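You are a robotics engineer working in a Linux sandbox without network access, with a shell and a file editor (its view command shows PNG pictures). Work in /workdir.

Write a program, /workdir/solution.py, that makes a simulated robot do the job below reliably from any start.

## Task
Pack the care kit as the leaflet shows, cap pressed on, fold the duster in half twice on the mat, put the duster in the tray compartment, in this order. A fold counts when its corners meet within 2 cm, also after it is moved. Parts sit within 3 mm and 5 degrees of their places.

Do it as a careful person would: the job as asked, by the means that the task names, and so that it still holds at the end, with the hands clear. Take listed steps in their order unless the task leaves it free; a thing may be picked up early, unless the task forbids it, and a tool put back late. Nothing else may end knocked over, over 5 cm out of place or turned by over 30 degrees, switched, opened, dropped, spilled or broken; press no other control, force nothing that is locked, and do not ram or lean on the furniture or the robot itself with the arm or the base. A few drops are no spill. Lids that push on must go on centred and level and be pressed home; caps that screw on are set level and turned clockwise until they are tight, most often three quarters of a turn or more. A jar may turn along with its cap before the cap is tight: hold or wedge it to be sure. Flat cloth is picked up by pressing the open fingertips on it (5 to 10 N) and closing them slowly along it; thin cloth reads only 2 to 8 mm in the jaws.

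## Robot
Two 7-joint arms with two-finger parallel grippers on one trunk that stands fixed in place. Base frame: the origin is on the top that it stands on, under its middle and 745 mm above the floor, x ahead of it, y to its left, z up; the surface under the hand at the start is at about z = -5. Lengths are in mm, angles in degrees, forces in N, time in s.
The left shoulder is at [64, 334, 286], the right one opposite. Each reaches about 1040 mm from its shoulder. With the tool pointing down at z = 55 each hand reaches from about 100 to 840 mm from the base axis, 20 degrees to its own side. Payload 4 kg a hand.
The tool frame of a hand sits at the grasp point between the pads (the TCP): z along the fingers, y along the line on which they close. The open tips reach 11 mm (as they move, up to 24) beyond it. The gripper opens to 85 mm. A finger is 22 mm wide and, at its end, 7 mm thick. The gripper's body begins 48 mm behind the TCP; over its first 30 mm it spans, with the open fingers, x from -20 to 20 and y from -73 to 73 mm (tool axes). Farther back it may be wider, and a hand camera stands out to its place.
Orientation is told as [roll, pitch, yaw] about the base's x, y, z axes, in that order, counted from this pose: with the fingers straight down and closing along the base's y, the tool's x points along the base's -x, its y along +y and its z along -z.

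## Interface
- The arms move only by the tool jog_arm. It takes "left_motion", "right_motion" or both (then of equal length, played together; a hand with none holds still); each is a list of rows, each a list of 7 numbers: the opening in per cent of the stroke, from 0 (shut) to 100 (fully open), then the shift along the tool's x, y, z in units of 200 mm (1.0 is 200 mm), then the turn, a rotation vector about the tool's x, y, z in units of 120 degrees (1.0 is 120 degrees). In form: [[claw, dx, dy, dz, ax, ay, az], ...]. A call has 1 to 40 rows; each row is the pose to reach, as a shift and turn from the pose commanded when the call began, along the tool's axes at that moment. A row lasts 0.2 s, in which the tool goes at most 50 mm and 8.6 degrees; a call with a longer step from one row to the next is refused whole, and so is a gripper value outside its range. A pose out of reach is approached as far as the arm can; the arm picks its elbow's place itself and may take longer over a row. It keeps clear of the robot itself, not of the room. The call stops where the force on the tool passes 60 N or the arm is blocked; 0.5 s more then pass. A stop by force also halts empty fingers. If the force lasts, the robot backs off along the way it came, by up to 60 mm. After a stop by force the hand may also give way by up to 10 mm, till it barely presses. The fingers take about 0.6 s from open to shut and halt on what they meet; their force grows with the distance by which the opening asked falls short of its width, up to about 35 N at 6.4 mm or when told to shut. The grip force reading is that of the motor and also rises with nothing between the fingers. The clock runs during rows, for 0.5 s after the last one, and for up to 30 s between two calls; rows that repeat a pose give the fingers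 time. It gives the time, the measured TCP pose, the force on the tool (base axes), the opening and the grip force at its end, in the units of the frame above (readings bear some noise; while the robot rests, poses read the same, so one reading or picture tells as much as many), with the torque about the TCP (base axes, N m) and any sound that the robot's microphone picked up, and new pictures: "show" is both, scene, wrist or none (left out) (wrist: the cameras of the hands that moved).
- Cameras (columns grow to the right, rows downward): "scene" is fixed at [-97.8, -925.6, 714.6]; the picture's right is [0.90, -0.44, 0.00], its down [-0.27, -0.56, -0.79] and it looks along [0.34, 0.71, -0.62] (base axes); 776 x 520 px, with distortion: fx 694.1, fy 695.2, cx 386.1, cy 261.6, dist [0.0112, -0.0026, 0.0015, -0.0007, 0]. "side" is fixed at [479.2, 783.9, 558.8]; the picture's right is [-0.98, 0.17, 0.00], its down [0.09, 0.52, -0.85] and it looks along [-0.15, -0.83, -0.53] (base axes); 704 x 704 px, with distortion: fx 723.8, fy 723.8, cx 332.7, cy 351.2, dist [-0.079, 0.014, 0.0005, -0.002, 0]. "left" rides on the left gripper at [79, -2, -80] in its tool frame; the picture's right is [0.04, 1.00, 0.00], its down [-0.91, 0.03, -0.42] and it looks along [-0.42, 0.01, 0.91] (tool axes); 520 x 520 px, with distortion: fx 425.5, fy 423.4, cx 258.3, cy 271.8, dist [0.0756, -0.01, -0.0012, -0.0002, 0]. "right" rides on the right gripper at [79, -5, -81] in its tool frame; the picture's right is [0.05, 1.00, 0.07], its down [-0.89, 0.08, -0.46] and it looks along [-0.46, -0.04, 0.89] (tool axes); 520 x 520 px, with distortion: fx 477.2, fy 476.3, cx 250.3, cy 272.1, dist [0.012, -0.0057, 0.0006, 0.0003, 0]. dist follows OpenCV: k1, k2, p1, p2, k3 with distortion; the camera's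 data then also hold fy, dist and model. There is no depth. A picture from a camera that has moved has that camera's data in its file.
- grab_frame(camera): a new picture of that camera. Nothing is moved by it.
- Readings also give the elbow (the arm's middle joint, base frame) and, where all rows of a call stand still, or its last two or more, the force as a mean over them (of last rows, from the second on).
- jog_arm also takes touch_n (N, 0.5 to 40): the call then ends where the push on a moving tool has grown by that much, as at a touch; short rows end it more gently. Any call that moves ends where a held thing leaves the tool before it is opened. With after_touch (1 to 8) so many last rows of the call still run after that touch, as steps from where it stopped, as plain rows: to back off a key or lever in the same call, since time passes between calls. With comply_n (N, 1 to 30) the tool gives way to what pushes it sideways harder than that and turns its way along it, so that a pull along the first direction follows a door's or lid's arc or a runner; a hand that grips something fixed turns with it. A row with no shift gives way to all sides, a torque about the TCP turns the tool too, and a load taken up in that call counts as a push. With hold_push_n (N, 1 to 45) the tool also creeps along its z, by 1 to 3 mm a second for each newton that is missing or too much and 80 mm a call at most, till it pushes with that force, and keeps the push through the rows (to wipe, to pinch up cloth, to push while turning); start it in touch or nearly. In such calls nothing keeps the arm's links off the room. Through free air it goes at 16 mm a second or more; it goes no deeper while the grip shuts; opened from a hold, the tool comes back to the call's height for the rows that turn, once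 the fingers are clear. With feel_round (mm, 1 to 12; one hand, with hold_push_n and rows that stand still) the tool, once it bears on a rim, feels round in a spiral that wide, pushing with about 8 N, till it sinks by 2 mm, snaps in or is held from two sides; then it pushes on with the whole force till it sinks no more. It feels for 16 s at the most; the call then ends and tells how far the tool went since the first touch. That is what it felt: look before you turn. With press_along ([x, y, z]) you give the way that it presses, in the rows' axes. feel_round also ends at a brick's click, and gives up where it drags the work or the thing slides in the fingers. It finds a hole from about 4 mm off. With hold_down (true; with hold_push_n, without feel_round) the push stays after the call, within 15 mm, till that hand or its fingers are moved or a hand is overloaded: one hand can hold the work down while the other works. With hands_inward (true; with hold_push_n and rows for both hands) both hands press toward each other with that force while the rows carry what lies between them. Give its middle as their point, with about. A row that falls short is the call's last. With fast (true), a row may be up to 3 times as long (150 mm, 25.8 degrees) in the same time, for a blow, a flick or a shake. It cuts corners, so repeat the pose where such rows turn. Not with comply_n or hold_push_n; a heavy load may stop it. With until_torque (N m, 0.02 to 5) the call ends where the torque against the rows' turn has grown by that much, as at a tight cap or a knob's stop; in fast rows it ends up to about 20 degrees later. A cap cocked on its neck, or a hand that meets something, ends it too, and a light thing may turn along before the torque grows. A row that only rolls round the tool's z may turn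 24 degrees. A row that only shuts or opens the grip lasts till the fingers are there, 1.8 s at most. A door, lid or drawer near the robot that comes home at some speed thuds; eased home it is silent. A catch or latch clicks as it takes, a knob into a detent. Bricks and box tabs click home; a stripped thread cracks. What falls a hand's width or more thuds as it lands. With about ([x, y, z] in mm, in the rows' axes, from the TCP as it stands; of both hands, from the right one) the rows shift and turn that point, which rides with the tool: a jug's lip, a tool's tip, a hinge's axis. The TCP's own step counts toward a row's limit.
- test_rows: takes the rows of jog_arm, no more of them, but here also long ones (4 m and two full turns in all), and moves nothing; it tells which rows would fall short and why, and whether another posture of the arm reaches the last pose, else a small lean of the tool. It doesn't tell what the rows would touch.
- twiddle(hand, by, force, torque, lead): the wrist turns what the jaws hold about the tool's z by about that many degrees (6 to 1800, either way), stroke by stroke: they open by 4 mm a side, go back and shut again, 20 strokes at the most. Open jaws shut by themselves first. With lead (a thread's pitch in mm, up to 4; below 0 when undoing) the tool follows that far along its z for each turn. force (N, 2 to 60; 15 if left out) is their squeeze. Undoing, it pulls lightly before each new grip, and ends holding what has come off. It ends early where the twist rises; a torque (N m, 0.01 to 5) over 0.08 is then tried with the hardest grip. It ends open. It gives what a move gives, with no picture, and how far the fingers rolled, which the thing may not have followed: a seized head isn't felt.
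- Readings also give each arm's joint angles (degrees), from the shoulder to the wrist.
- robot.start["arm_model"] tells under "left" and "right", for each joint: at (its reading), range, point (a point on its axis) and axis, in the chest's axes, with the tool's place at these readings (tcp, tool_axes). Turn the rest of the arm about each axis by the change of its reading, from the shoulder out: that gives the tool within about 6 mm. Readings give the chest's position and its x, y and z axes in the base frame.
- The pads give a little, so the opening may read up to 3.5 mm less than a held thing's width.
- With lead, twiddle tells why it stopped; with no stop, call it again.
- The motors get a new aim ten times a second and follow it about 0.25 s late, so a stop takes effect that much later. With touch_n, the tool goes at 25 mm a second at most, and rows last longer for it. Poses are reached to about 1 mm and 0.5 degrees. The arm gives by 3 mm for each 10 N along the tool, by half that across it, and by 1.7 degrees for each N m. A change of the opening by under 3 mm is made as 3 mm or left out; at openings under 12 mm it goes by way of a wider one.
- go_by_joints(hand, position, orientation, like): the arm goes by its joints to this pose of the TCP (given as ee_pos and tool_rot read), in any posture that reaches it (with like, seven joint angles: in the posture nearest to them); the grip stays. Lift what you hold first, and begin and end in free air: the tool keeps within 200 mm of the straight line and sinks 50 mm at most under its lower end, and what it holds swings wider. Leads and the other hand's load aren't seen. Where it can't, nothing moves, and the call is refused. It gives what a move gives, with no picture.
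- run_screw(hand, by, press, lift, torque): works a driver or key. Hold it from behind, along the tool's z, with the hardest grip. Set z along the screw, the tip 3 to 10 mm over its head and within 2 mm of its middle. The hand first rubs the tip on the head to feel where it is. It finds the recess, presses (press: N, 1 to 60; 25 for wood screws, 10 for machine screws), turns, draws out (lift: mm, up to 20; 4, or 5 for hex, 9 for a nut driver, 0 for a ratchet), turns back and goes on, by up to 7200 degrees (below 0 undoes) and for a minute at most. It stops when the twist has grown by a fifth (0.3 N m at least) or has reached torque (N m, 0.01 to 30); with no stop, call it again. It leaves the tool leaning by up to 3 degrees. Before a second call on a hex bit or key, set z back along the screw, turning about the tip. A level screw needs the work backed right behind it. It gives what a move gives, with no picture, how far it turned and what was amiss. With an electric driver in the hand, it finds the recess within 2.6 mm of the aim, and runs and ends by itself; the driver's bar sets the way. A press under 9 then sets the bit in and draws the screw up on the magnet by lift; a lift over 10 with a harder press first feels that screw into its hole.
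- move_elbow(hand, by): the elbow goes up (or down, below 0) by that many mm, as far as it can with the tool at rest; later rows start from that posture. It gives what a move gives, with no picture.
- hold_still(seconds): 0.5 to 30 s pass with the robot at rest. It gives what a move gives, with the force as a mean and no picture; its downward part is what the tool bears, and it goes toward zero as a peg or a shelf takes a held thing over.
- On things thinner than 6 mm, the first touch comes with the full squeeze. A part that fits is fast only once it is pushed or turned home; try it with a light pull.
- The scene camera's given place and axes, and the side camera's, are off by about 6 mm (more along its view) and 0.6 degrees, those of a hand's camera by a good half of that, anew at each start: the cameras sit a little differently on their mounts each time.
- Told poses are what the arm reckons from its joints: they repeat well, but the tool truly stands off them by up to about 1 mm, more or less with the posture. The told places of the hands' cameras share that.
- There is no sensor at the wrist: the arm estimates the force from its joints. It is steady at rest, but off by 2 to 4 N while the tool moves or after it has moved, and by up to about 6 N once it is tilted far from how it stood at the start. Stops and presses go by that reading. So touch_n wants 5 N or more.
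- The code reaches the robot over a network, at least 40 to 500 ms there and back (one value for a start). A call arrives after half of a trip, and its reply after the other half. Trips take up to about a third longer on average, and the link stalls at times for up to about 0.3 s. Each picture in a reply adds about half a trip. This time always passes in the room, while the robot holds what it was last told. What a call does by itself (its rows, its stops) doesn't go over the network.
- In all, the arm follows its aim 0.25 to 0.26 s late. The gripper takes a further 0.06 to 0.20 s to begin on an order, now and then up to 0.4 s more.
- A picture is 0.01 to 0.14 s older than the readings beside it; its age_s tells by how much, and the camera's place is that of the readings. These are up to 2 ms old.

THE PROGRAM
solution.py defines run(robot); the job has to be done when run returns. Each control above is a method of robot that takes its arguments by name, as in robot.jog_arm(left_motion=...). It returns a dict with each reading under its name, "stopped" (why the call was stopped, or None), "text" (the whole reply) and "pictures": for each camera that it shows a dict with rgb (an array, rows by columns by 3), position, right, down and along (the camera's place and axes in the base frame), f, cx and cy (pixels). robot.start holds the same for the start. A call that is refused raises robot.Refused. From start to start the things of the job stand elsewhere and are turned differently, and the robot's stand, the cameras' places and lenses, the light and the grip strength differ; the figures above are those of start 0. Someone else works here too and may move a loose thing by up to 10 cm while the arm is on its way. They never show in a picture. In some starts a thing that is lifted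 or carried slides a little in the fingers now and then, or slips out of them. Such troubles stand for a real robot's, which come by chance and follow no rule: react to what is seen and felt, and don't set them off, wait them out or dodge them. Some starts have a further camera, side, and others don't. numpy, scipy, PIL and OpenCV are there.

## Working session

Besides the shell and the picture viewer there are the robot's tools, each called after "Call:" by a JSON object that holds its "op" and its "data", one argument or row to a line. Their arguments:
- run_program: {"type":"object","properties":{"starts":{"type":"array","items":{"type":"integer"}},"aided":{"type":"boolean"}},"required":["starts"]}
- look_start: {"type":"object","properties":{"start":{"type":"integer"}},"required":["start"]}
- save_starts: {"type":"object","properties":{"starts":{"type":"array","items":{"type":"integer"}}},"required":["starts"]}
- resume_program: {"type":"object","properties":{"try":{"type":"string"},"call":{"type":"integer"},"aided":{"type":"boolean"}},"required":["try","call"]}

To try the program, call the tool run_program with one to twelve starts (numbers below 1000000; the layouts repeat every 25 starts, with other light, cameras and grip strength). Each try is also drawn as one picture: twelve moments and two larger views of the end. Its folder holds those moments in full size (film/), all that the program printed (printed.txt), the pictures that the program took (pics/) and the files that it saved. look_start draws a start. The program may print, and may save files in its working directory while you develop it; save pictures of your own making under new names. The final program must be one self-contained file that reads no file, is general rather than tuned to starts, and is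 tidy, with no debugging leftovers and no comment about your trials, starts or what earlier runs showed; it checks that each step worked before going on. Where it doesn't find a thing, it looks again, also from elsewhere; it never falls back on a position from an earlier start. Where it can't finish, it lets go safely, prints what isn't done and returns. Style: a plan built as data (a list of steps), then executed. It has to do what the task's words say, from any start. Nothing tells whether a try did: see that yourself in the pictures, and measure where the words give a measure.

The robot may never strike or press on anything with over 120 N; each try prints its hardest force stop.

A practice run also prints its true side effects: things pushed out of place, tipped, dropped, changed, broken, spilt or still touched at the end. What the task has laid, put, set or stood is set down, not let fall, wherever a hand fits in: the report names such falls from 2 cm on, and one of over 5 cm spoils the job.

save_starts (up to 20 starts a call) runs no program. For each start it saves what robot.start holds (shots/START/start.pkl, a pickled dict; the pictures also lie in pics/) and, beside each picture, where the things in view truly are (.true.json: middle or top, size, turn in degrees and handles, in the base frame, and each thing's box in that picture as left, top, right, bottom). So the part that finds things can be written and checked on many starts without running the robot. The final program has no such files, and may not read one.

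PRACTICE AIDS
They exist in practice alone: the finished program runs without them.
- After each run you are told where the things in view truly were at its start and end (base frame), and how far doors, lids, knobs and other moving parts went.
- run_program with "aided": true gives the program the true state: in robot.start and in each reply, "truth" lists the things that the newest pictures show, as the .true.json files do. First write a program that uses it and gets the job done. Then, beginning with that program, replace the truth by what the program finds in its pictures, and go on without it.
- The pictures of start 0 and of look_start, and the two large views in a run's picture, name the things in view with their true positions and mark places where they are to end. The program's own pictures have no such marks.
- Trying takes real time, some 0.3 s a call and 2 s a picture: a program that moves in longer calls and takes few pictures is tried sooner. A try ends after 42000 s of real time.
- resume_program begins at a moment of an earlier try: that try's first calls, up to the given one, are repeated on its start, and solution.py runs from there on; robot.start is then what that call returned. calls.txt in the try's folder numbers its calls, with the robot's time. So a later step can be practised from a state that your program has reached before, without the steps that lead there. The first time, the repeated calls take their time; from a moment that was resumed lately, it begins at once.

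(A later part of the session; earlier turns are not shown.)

View /workdir/v/scene0.png

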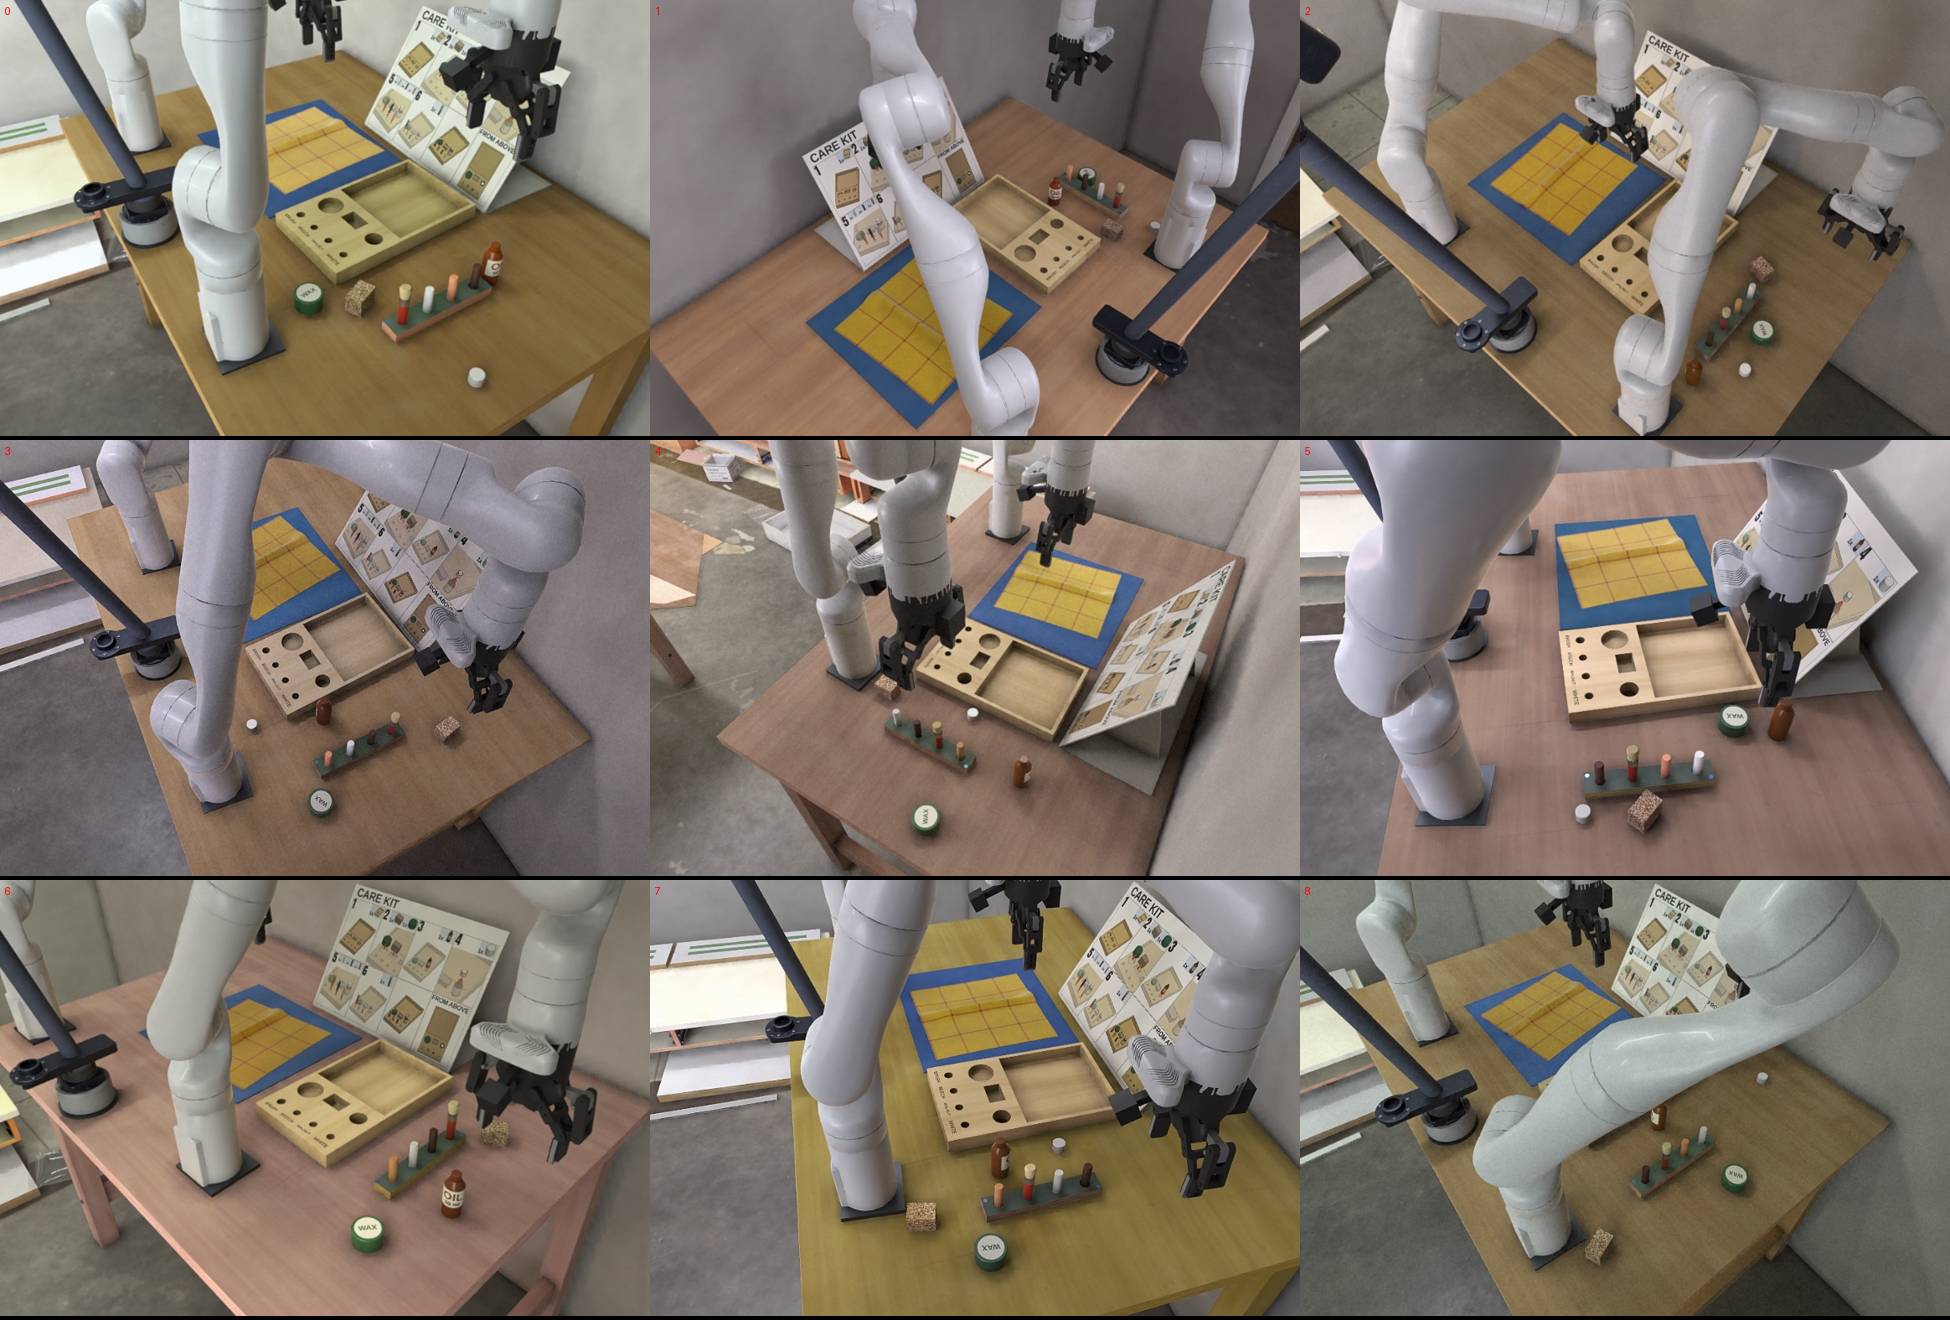

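View /workdir/v/scene1.png

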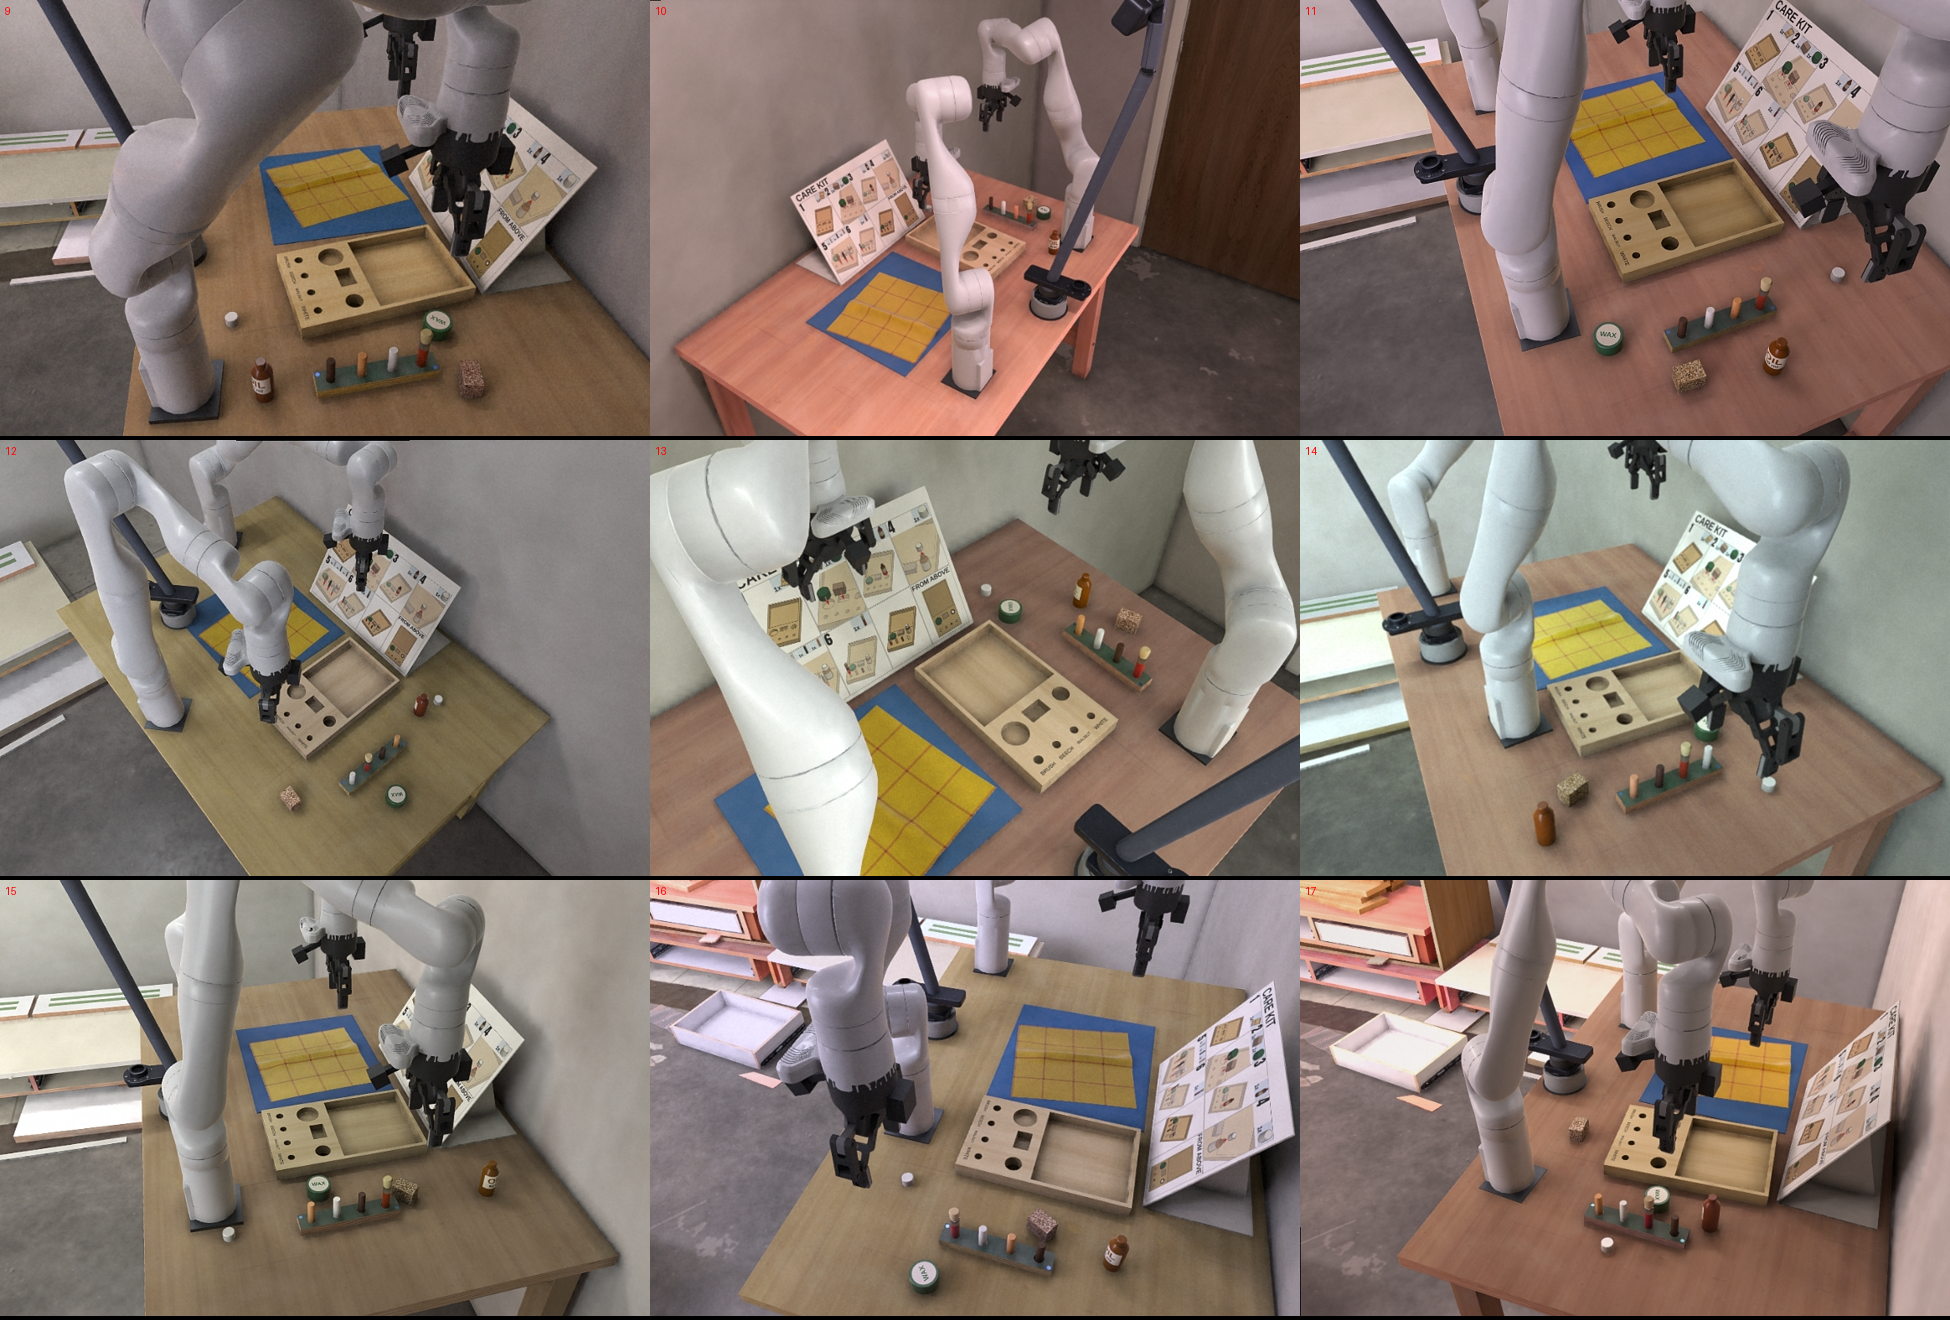

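View /workdir/v/scene2.png

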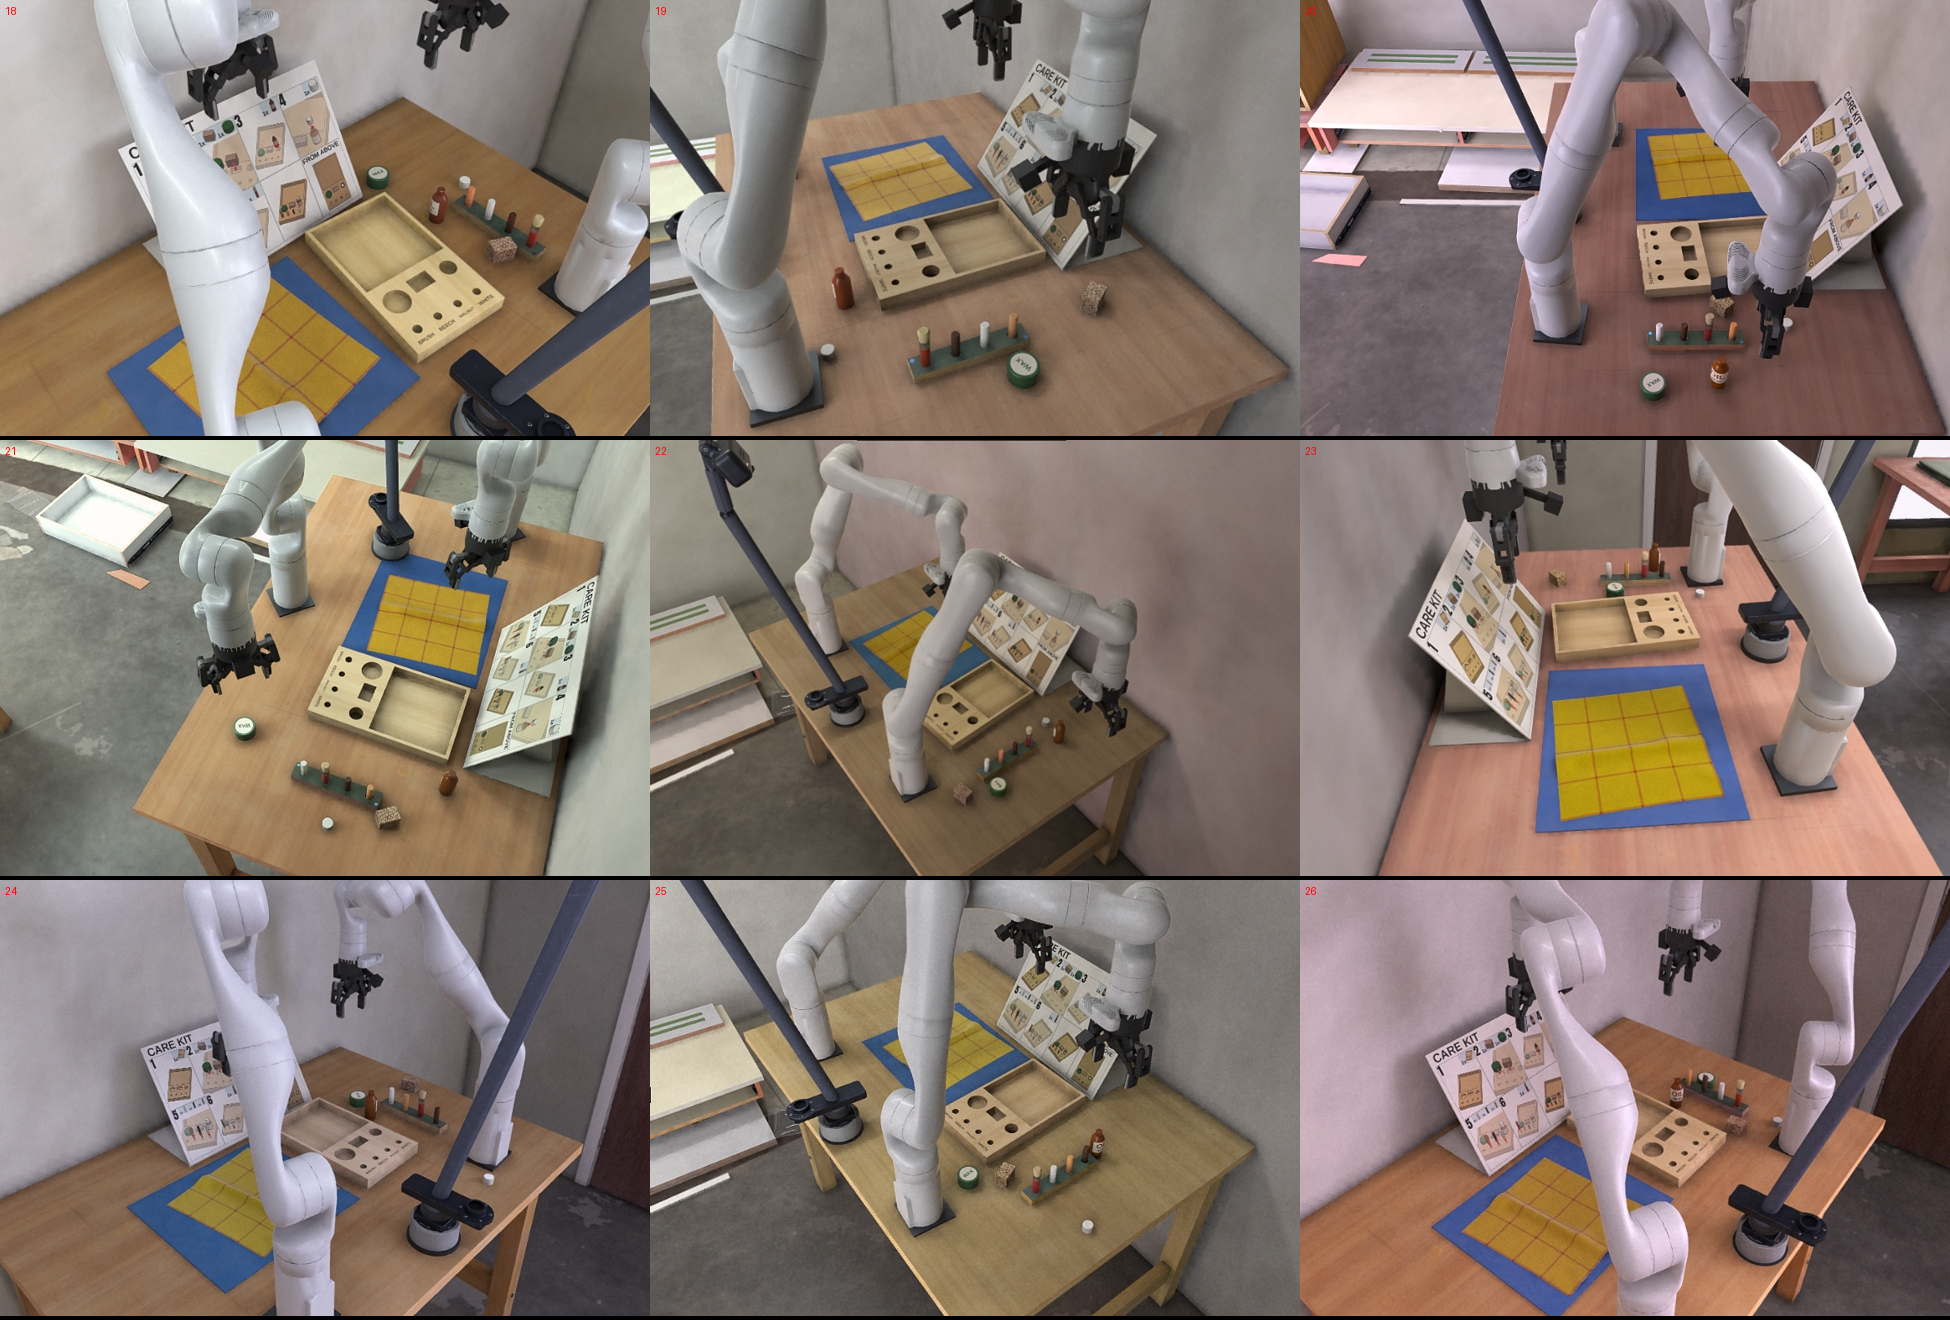

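```bash
cd /workdir; cat > tu.py <<'E'
import json,glob,pickle,numpy as np
def truth(s):
    T={}
    for f in glob.glob(f'/workdir/shots/{s}/pics/*.true.json'):
        for t in json.load(open(f))['things']: T[t['name']]=t
    return T
def start(s): return pickle.load(open(f'/workdir/shots/{s}/start.pkl','rb'))
E
python3 -c "
from tu import *
import cv2
M=np.full((5*330,5*400,3),255,np.uint8)
for s in range(25):
    T=truth(s);st=start(s)
    im=np.full((330,400,3),255,np.uint8)
    P=lambda p:(int(150-p[1]*.28),int(290-p[0]*.28))
    def rect(c,sz,yaw,col):
        a=np.radians(yaw);u=np.array([np.cos(a),np.sin(a)]);v=np.array([-u[1],u[0]])
        cv2.polylines(im,[np.array([P(np.array(c[:2])+i*u*sz[0]/2+j*v*sz[1]/2) for i,j in[(1,1),(1,-1),(-1,-1),(-1,1)]])],True,col)
    for n,t in T.items():
        c=t.get('centre',t.get('top'))
        if n=='duster': cv2.polylines(im,[np.array([P(p) for p in t['corners']])],True,(0,180,220))
        elif n in('mat','wooden tray','leaflet','cork block','tray compartment'): rect(c,t['size'],t['yaw'],(0,0,0))
        else: cv2.circle(im,P(c),int(t['size'][0]*.14+.5),{'oil bottle':(0,0,200),'small wax tin':(0,150,0),'bottle cap':(255,0,0)}.get(n,(90,90,90)),-1)
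    for y in(330,-330): cv2.circle(im,P((60,y)),13,(150,150,150),1)
    cv2.circle(im,P((0,0)),13,(150,150,150),1)
    for h in('left','right'): cv2.drawMarker(im,P(st[h+'_ee_pos']),(255,0,255),0,8)
    cv2.putText(im,str(s),(5,20),0,.6,(0,0,0))
    M[330*(s//5):330*(s//5+1),400*(s%5):400*(s%5+1)]=im
    print(s,len(T),T['wooden tray']['centre'],T['wooden tray']['yaw'],[ (n[:9],T[n]['centre'][:2]) for n in ('small wax tin','cork block','oil bottle','bottle cap') if n in T and np.hypot(T[n]['centre'][0]-60,T[n]['centre'][1]+330)<170],[t['tilt'] for t in T.values() if t.get('tilt')], T['cork block']['size'], st['left_ee_pos'],st['right_ee_pos'])
cv2.imwrite('v/lay.png',M)
print(truth(25)['cork block'],truth(26)['cork block'],truth(26)['duster'])
"
```

```text
0 13 [400.0, -171.0, 10.0] -82.0 [('small wax', [188.0, -312.0])] [] [45.0, 30.0, 34.0] [374.8, 30.0, 280.0] [399.5, -443.3, 330.8]
1 13 [377.0, -143.0, 14.0] -93.0 [('cork bloc', [204.0, -286.0]), ('bottle ca', [134.0, -371.0])] [] [45.0, 30.0, 34.0] [538.6, 70.7, 301.4] [416.9, -347.7, 300.1]
2 13 [376.0, -107.0, 10.0] -92.0 [('oil bottl', [171.0, -362.0])] [] [45.0, 30.0, 34.0] [376.1, 18.1, 260.6] [477.3, -472.1, 266.6]
3 13 [379.0, -126.0, 12.0] -80.0 [('bottle ca', [156.0, -240.0])] [] [45.0, 30.0, 34.0] [541.8, 44.7, 314.6] [459.9, -427.7, 306.8]
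4 13 [355.0, -167.0, 6.0] -86.0 [('cork bloc', [170.0, -346.0])] [] [45.0, 30.0, 34.0] [375.8, -17.7, 262.6] [388.9, -447.2, 339.5]
5 13 [377.0, -75.0, 13.0] -81.0 [] [] [45.0, 30.0, 34.0] [434.7, 149.6, 349.0] [488.4, -310.2, 250.0]
6 13 [362.0, -378.0, 8.0] -93.0 [] [] [45.0, 30.0, 34.0] [371.9, -59.1, 247.9] [207.4, -782.4, 241.9]
7 13 [359.0, -155.0, 6.0] -85.0 [('cork bloc', [141.0, -407.0])] [] [45.0, 30.0, 34.0] [371.8, -56.1, 257.6] [445.3, -537.1, 243.5]
8 13 [375.0, -105.0, 9.0] -85.0 [('cork bloc', [124.0, -414.0])] [] [45.0, 30.0, 34.0] [374.9, 26.5, 279.7] [502.4, -332.6, 317.9]
9 13 [389.0, -112.0, 6.0] -78.0 [('oil bottl', [183.0, -347.0]), ('bottle ca', [122.0, -196.0])] [] [45.0, 30.0, 34.0] [453.2, 78.9, 317.6] [441.7, -316.3, 287.7]
10 13 [353.0, -120.0, 11.0] -95.0 [('small wax', [209.0, -405.0]), ('oil bottl', [94.0, -238.0])] [] [45.0, 30.0, 34.0] [375.2, 22.4, 253.0] [420.9, -412.1, 295.7]
11 13 [375.0, -191.0, 14.0] -86.0 [('small wax', [157.0, -412.0])] [] [45.0, 30.0, 34.0] [374.6, -32.4, 244.5] [419.6, -558.9, 344.0]
12 13 [485.0, -230.0, 13.0] -41.0 [] [] [45.0, 30.0, 34.0] [541.8, -40.9, 290.9] [399.0, -445.1, 337.3]
13 13 [338.0, -125.0, 10.0] -90.0 [] [] [45.0, 30.0, 34.0] [536.2, 88.6, 296.0] [485.4, -406.2, 247.0]Traceback (most recent call last):
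  File "<string>", line 22, in <module>
    print(s,len(T),T['wooden tray']['centre'],T['wooden tray']['yaw'],[ (n[:9],T[n]['centre'][:2]) for n in ('small wax tin','cork block','oil bottle','bottle cap') if n in T and np.hypot(T[n]['centre'][0]-60,T[n]['centre'][1]+330)<170],[t['tilt'] for t in T.values() if t.get('tilt')], T['cork block']['size'], st['left_ee_pos'],st['right_ee_pos'])
                   ~^^^^^^^^^^^^^^^
KeyError: 'wooden tray'
```

View /workdir/v/lay.png

```text
The path /workdir/v/lay.png does not exist. Please provide a valid path.
```

```bash
cd /workdir; cat > lay.py <<'E'
from tu import *
import cv2
M=np.full((5*330,5*400,3),255,np.uint8)
for s in range(25):
    T=truth(s);st=start(s)
    im=np.full((330,400,3),255,np.uint8)
    P=lambda p:(int(130-p[1]*.27),int(270-p[0]*.27))
    def rect(c,sz,yaw,col):
        a=np.radians(yaw);u=np.array([np.cos(a),np.sin(a)]);v=np.array([-u[1],u[0]])
        cv2.polylines(im,[np.array([P(np.array(c[:2])+i*u*sz[0]/2+j*v*sz[1]/2) for i,j in[(1,1),(1,-1),(-1,-1),(-1,1)]])],True,col)
    for n,t in T.items():
        c=t.get('centre',t.get('top'))
        if n=='duster': cv2.polylines(im,[np.array([P(p) for p in t['corners']])],True,(0,180,220))
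        elif n in('mat','wooden tray','leaflet','cork block','tray compartment'): rect(c,t['size'],t['yaw'],(0,0,0))
        else: cv2.circle(im,P(c),int(t['size'][0]*.14+.5),{'oil bottle':(0,0,200),'small wax tin':(0,150,0),'bottle cap':(255,0,0)}.get(n,(90,90,90)),-1)
    for y in(330,-330): cv2.circle(im,P((60,y)),13,(150,150,150),1)
    cv2.circle(im,P((0,0)),13,(150,150,150),1)
    for h in('left','right'): cv2.drawMarker(im,P(st[h+'_ee_pos']),(255,0,255),0,8)
    cv2.putText(im,str(s),(5,20),0,.6,(0,0,0))
    M[330*(s//5):330*(s//5+1),400*(s%5):400*(s%5+1)]=im
    if s>13: print(s,len(T),T['tray compartment'],[ (n[:9],T[n]['centre'][:2]) for n in ('small wax tin','cork block','oil bottle','bottle cap') if n in T and np.hypot(T[n]['centre'][0]-60,T[n]['centre'][1]+330)<170],[t['tilt'] for t in T.values() if t.get('tilt')], st['left_ee_pos'],st['right_ee_pos'])
cv2.imwrite('v/lay.png',M)
print(truth(25)['cork block'],truth(26)['cork block'],truth(26)['duster'])
E
python3 lay.py
```

```text
14 12 {'name': 'tray compartment', 'top': [377.0, -400.0, 1.0], 'size': [182.0, 178.0], 'yaw': -96.0} [] [] [542.2, -34.1, 316.2] [205.7, -780.9, 260.5]
15 13 {'name': 'tray compartment', 'top': [426.0, -170.0, -2.0], 'size': [182.0, 178.0], 'yaw': -87.0} [('bottle ca', [86.0, -409.0])] [] [375.1, -26.3, 276.2] [415.2, -488.4, 296.8]
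16 13 {'name': 'tray compartment', 'top': [430.0, -340.0, 3.0], 'size': [182.0, 178.0], 'yaw': -91.0} [('bottle ca', [109.0, -485.0])] [] [451.9, -84.7, 317.1] [169.3, -662.5, 325.2]
17 13 {'name': 'tray compartment', 'top': [451.0, -114.0, 5.0], 'size': [182.0, 178.0], 'yaw': -82.0} [] [] [458.2, 40.3, 244.9] [434.8, -383.8, 317.6]
18 13 {'name': 'tray compartment', 'top': [376.0, -118.0, -1.0], 'size': [182.0, 178.0], 'yaw': -95.0} [('cork bloc', [213.0, -293.0])] [] [540.7, 48.8, 327.1] [434.2, -326.9, 318.4]
19 13 {'name': 'tray compartment', 'top': [460.0, -106.0, -3.0], 'size': [182.0, 178.0], 'yaw': -86.0} [('bottle ca', [131.0, -292.0])] [] [539.5, 64.1, 301.1] [487.0, -395.2, 242.3]
20 13 {'name': 'tray compartment', 'top': [452.0, -106.0, -4.0], 'size': [182.0, 178.0], 'yaw': -79.0} [] [] [375.7, 17.7, 267.9] [455.0, -486.1, 242.6]
21 13 {'name': 'tray compartment', 'top': [520.0, -190.0, 1.0], 'size': [182.0, 178.0], 'yaw': -45.0} [] [] [376.2, -10.6, 247.6] [464.9, -568.2, 297.1]
22 13 {'name': 'tray compartment', 'top': [425.0, -150.0, -2.0], 'size': [182.0, 178.0], 'yaw': -79.0} [('cork bloc', [161.0, -447.0])] [] [375.7, -19.9, 269.5] [468.2, -589.1, 276.7]
23 13 {'name': 'tray compartment', 'top': [394.0, -112.0, -3.0], 'size': [182.0, 178.0], 'yaw': -88.0} [('oil bottl', [193.0, -392.0]), ('bottle ca', [95.0, -235.0])] [] [537.5, 75.1, 299.1] [444.3, -442.1, 267.1]
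24 13 {'name': 'tray compartment', 'top': [433.0, -139.0, -2.0], 'size': [182.0, 178.0], 'yaw': -91.0} [('bottle ca', [3.0, -241.0])] [] [451.6, 87.4, 274.7] [534.4, -384.5, 239.2]
{'name': 'cork block', 'centre': [263.0, -353.0, 12.0], 'size': [45.0, 30.0, 34.0], 'yaw': -151.0, 'tilt': 0, 'foot_top_z': [-5.0, 29.0]} {'name': 'cork block', 'centre': [204.0, -286.0, 16.0], 'size': [45.0, 30.0, 34.0], 'yaw': -180.0, 'tilt': 0, 'foot_top_z': [-1.0, 33.0]} {'name': 'duster', 'centre': [373.0, 199.0, 3.0], 'corners': [[506.0, 340.0, 3.0], [229.0, 327.0, 3.0], [240.0, 57.0, 3.0], [518.0, 69.0, 3.0]], 'top_z': 15.0, 'own_corners': [[229.0, 327.0, 3.0], [240.0, 57.0, 3.0], [518.0, 69.0, 3.0], [506.0, 340.0, 3.0]], 'lies_open': 0.99, 'box': [289, -16, 527, 98]}
```

View /workdir/v/lay.png

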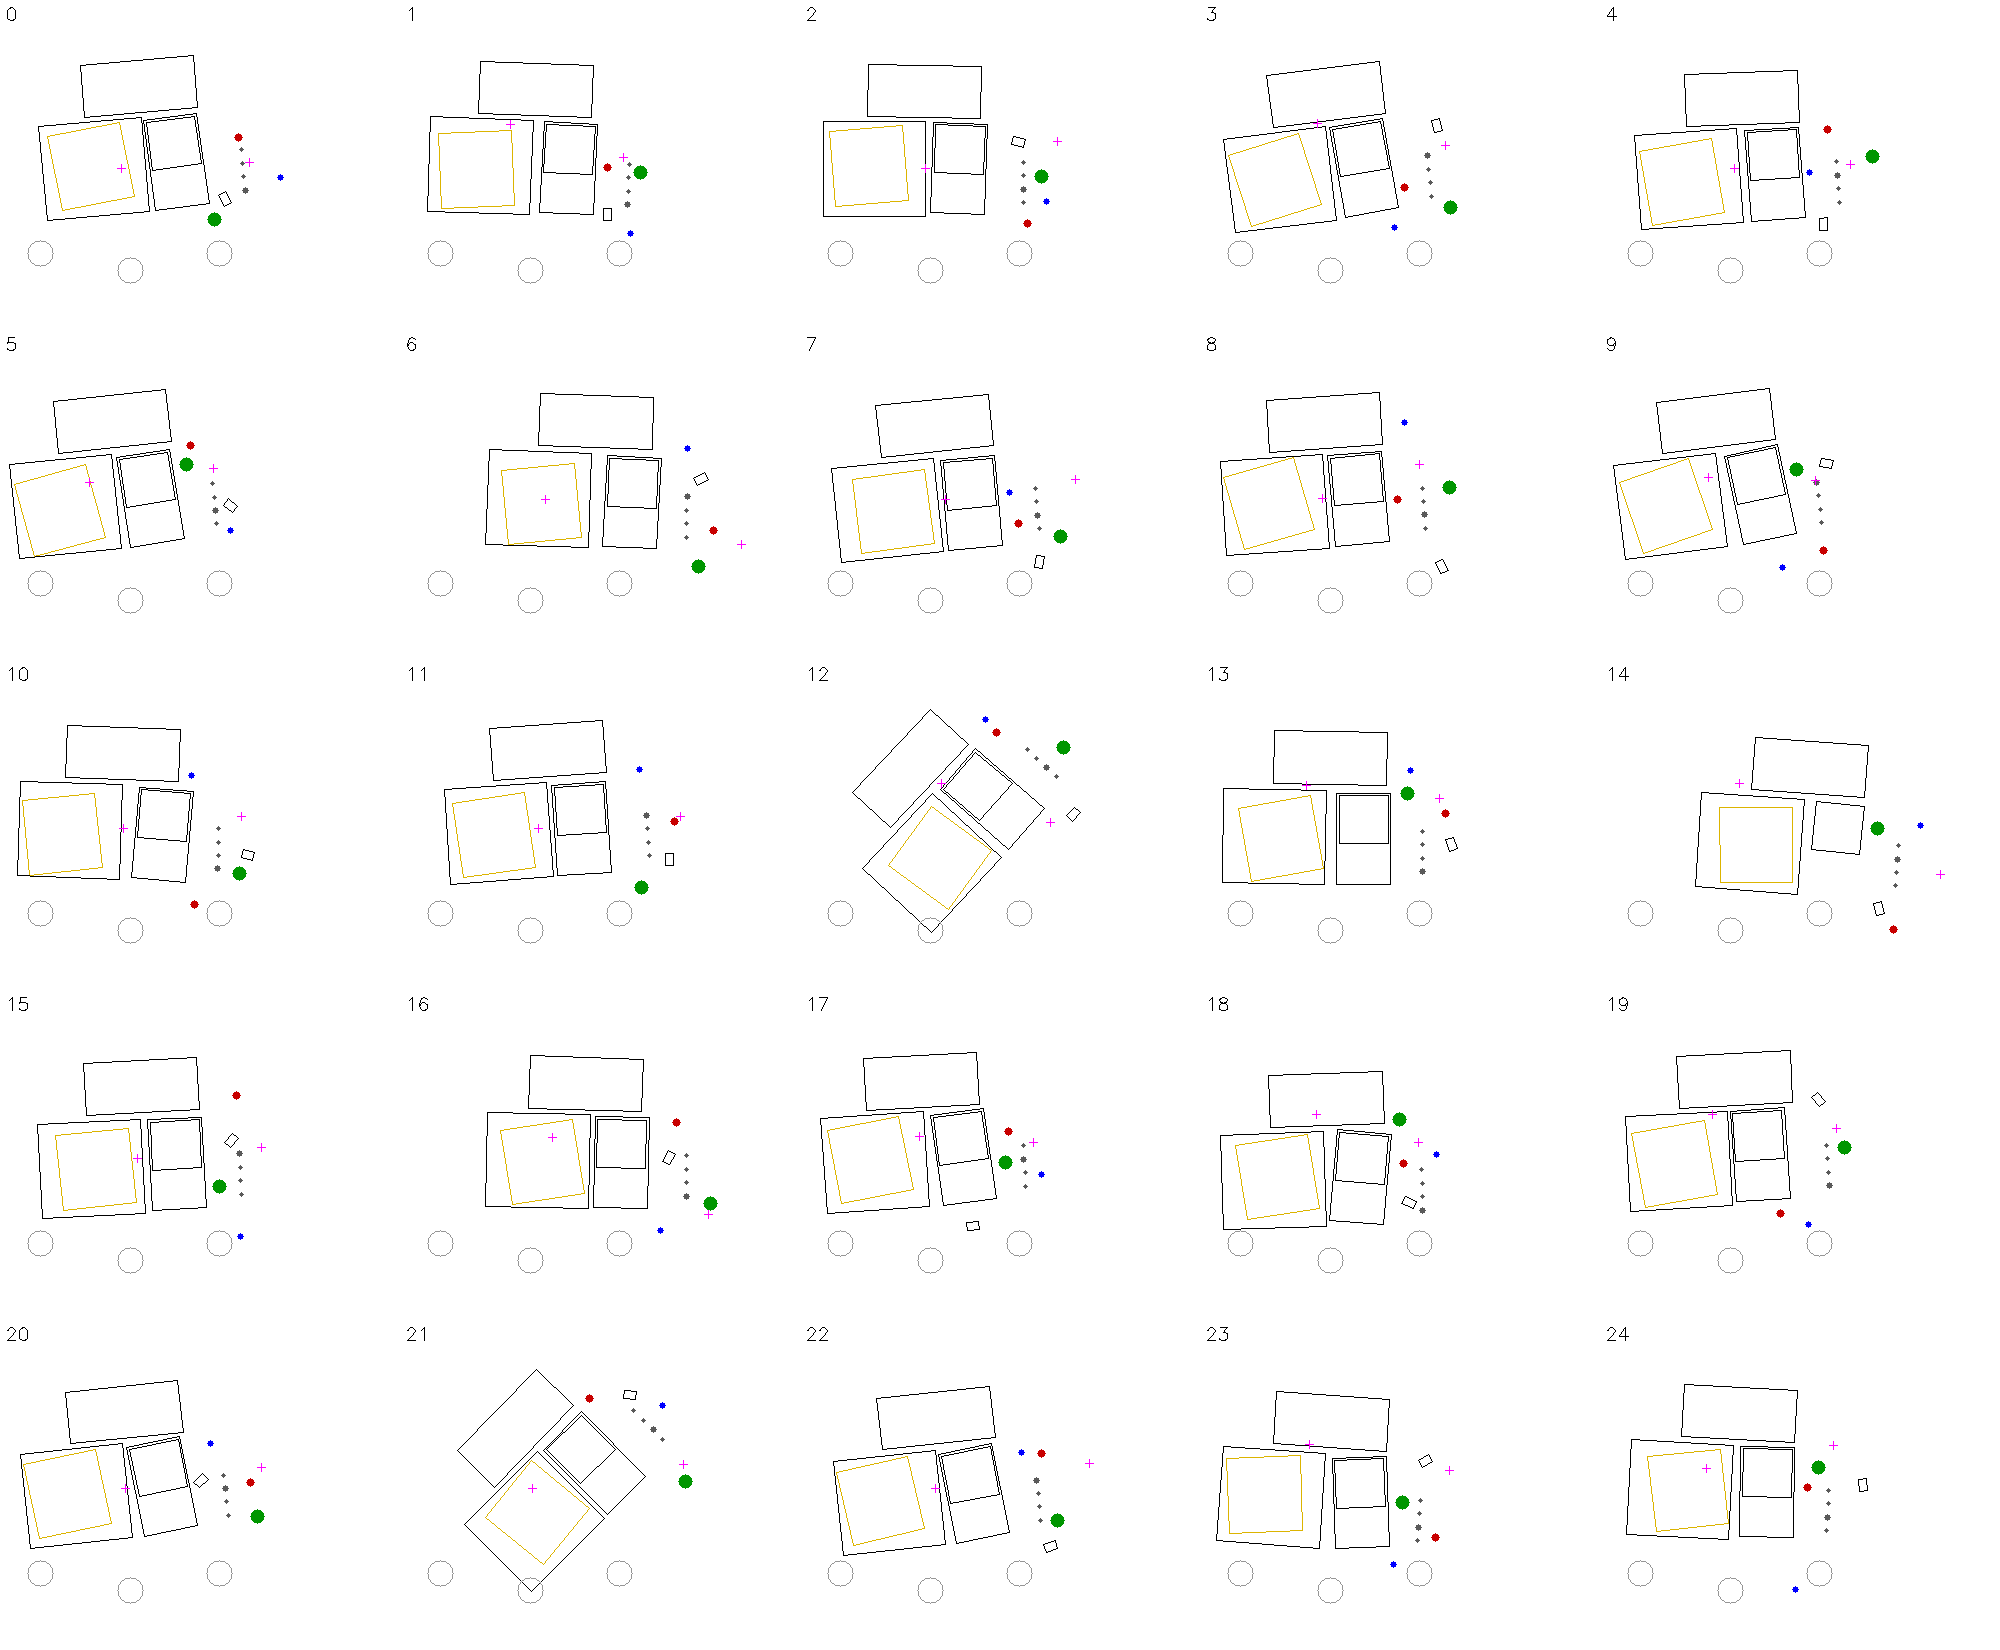

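```bash
cd /workdir; mkdir -p dev; cat > dev/base0.py <<'E'
import numpy as np, cv2, pickle
from scipy.spatial.transform import Rotation as Rot
DOWN=np.diag([-1.,1.,-1.])
def rpy(r): return Rot.from_euler('xyz',r,degrees=True).as_matrix()@DOWN
class B:
    def __init__(s,robot):
        s.r=robot; s.last=robot.start; s.claw={'left':100,'right':100}
        s.mount={}
        for h in('left','right'):
            if h in robot.start['pictures']:
                p,R=s.pose(h);c=robot.start['pictures'][h]
                s.mount[h]=(R.T@(c['position']-p),R.T@np.c_[c['right'],c['down'],c['along']])
    def pose(s,h): return np.array(s.last[h+'_ee_pos']),rpy(s.last[h+'_tool_rot'])
    def rows(s,h,wps,claw=None,step=45,ang=8):
        p0,R0=s.pose(h); p,R=p0,R0; rows=[]
        if claw is not None: s.claw[h]=claw
        for q,Q in wps:
            q=np.array(q,float); rv=Rot.from_matrix(R.T@Q).as_rotvec()
            n=int(max(1,np.ceil(np.linalg.norm(q-p)/step),np.ceil(np.degrees(np.linalg.norm(rv))/ang)))
            for i in range(1,n+1):
                pi=p+(q-p)*i/n; Ri=R@Rot.from_rotvec(rv*i/n).as_matrix()
                rows.append([float(s.claw[h]),*map(float,R0.T@(pi-p0)/200),*map(float,Rot.from_matrix(R0.T@Ri).as_rotvec(degrees=True)/120)])
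            p,R=q,Q
        return rows
    def go(s,h,wps,claw=None,step=45,hold=0,**k):
        rows=s.rows(h,wps,claw,step); rows+=[rows[-1]]*hold
        s.last=s.r.jog_arm(**{h+'_motion':rows},**k)
        L=s.last
        print('t%.1f'%L['t'],h,'aim',np.round(wps[-1][0],1),'at',L[h+'_ee_pos'],L[h+'_tool_rot'],'F',L[h+'_force'],'gap',L[h+'_finger_gap'],L[h+'_finger_force'],'q',L[h+'_joint angles'],L['stopped'] or '',L.get('sound',''))
        return L
    def campose(s,h,target,dist,az,tilt):
        a,t=np.radians([az,tilt])
        along=np.array([np.sin(t)*np.cos(a),np.sin(t)*np.sin(a),-np.cos(t)])
        right=np.array([-np.sin(a),np.cos(a),0]); down=np.cross(along,right)
        R=np.c_[right,down,along]@s.mount[h][1].T
        return np.array(target)-dist*along-R@s.mount[h][0],R
E
cat dev/base0.py > solution.py; cat >> solution.py <<'E'
def run(robot):
    b=B(robot)
    T={t['name']:t for t in robot.start['truth']}
    print([m for m in dir(robot) if not m.startswith('_')])
    for tg,d in (([650,-37,130],400),([670,70,190],230),([690,-140,190],230),([630,-140,80],230),([610,70,80],230)):
        b.go('left',[b.campose('left',tg,d,5,58)],show='wrist')
    print(b.last['text']); print(b.last.keys())
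    b.go('left',[([380,150,450],rpy([0,0,0]))],show='wrist')
    b.go('left',[b.campose('left',[384,146,0],480,0,5)],show='wrist')
    b.go('right',[b.campose('right',[400,-171,25],400,8,0)],show='wrist')
    b.go('right',[b.campose('right',[300,-185,25],240,8,0)],show='wrist')
    b.go('right',[b.campose('right',[310,-185,25],240,8,28)],show='wrist')
    b.go('right',[b.campose('right',[370,-420,25],450,0,0)],show='wrist')
    b.go('right',[b.campose('right',[489,-401,50],220,0,35)],show='wrist')
    b.go('right',[b.campose('right',[341,-558,5],250,0,28)],show='wrist')
    b.go('right',[([341,-558,40],rpy([0,0,0]))],show='both')
    b.go('right',[([341,-558,200],rpy([0,0,0]))])
    b.go('right',[b.campose('right',[380,-420,30],290,80,45)],show='wrist')
    b.go('right',[([341,-458,250],rpy([0,0,0]))])
    for p in ([134,-371,5],[86,-409,5],[3,-241,5],[171,-362,50]):
      for y in (0,90,-90,170,-170):
        r=robot.test_rows(right_motion=b.rows('right',[([341,-458,250],rpy([0,0,y])),([p[0],p[1],120],rpy([0,0,y])),(p,rpy([0,0,y]))],step=1000,ang=1000))
        print(p,y,{k:v for k,v in r.items() if k!='truth'})
E
```

```text
(no output)
```

Call:
{"op": "run_program", "data": {
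  "starts": [0],
  "aided": true
}}

```text
start 0: the program ran to its end; ended at 33 s after 37 calls; force stops 0; side effects: none; picture: runs/003_start0/film.png
truly, at the start (base frame, mm): small wax tin middle [188.0, -312.0, 9.0], turned 12.0 degrees; cork block middle [263.0, -353.0, 12.0], turned -151.0 degrees; oil bottle middle [489.0, -401.0, 37.0], turned 14.0 degrees; wax brush middle [296.0, -426.0, 44.0], turned -85.0 degrees; beech wax stick middle [396.0, -418.0, 29.0], turned -85.0 degrees; walnut wax stick middle [446.0, -413.0, 29.0], turned -85.0 degrees; white wax stick middle [346.0, -422.0, 29.0], turned -85.0 degrees; bottle cap middle [341.0, -558.0, 4.0], turned 50.0 degrees; duster middle [384.0, 146.0, 0.0], its own corners [[222.0, 251.0, -1.0], [274.0, -15.0, -1.0], [547.0, 39.0, -1.0], [495.0, 305.0, -1.0]], 99% lying open; mat top [373.0, 133.0, -2.0], turned -85.0 degrees; tray compartment top [469.0, -162.0, 1.0], turned -82.0 degrees; wooden tray middle [400.0, -171.0, 10.0], turned -82.0 degrees; leaflet middle [680.0, -34.0, 128.0], turned -85.0 degrees
truly, at the end (base frame, mm): small wax tin middle [188.0, -312.0, 9.0], turned 12.0 degrees; cork block middle [263.0, -353.0, 12.0], turned -151.0 degrees; oil bottle middle [489.0, -401.0, 37.0], turned 14.0 degrees; wax brush middle [296.0, -426.0, 44.0], turned -85.0 degrees; beech wax stick middle [396.0, -418.0, 29.0], turned -85.0 degrees; walnut wax stick middle [446.0, -413.0, 29.0], turned -85.0 degrees; white wax stick middle [346.0, -422.0, 29.0], turned -85.0 degrees; bottle cap middle [341.0, -558.0, 4.0], turned 50.0 degrees; duster middle [384.0, 146.0, 0.0], its own corners [[222.0, 251.0, -1.0], [274.0, -15.0, -1.0], [547.0, 39.0, -1.0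], [495.0, 305.0, -1.0]], 99% lying open; mat top [373.0, 133.0, -2.0], turned -85.0 degrees; tray compartment top [469.0, -162.0, 1.0], turned -82.0 degrees; wooden tray middle [400.0, -171.0, 10.0], turned -82.0 degrees; leaflet middle [680.0, -34.0, 128.0], turned -85.0 degrees
 shoulder); short by 69.0 mm and 0.0 degrees; no clear posture reaches the last pose from here; it does with the tool turned by [-21.0, 21.0, 0.0] degrees about the base axes)', 'pictures': {}}
[171, -362, 50] 90 {'stopped': None, 'text': 'right hand would fall short: row 2, 3 (row 2: joint 4 at its end (1 is at the shoulder); short by 68.0 mm and 0.0 degrees; no clear posture reaches the last pose from here; it does with the tool turned by [0.0, 30.0, 0.0] degrees about the base axes)', 'right hand would fall short': 'row 2, 3 (row 2: joint 4 at its end (1 is at the shoulder); short by 68.0 mm and 0.0 degrees; no clear posture reaches the last pose from here; it does with the tool turned by [0.0, 30.0, 0.0] degrees about the base axes)', 'pictures': {}}
[171, -362, 50] -90 {'stopped': None, 'text': 'right hand would fall short: row 2, 3 (row 2: joint 4 at its end (1 is at the shoulder); short by 70.0 mm and 0.0 degrees; no clear posture reaches the last pose from here; it does with the tool turned by [0.0, 30.0, 0.0] degrees about the base axes)', 'right hand would fall short': 'row 2, 3 (row 2: joint 4 at its end (1 is at the shoulder); short by 70.0 mm and 0.0 degrees; no clear posture reaches the last pose from here; it does with the tool turned by [0.0, 30.0, 0.0] degrees about the base axes)', 'pictures': {}}
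[171, -362, 50] 170 {'stopped': None, 'text': 'right hand would fall short: row 2, 3 (row 2: joint 4 at its end (1 is at the shoulder); short by 68.0 mm and 0.0 degrees; no clear posture reaches the last pose from here; it does with the tool turned by [-17.0, 25.0, 0.0] degrees about the base axes)', 'right hand would fall short': 'row 2, 3 (row 2: joint 4 at its end (1 is at the shoulder); short by 68.0 mm and 0.0 degrees; no clear posture reaches the last pose from here; it does with the tool turned by [-17.0, 25.0, 0.0] degrees about the base axes)', 'pictures': {}}
[171, -362, 50] -170 {'stopped': None, 'text': 'right hand would fall short: row 1, 2, 3 (row 1: joint 6, 7 at its end (1 is at the shoulder); short by 1.0 mm and 64.0 degrees; no clear posture reaches the last pose from here; it does with the tool turned by [-5.0, 30.0, 0.0] degrees about the base axes)', 'right hand would fall short': 'row 1, 2, 3 (row 1: joint 6, 7 at its end (1 is at the shoulder); short by 1.0 mm and 64.0 degrees; no clear posture reaches the last pose from here; it does with the tool turned by [-5.0, 30.0, 0.0] degrees about the base axes)', 'pictures': {}}
```

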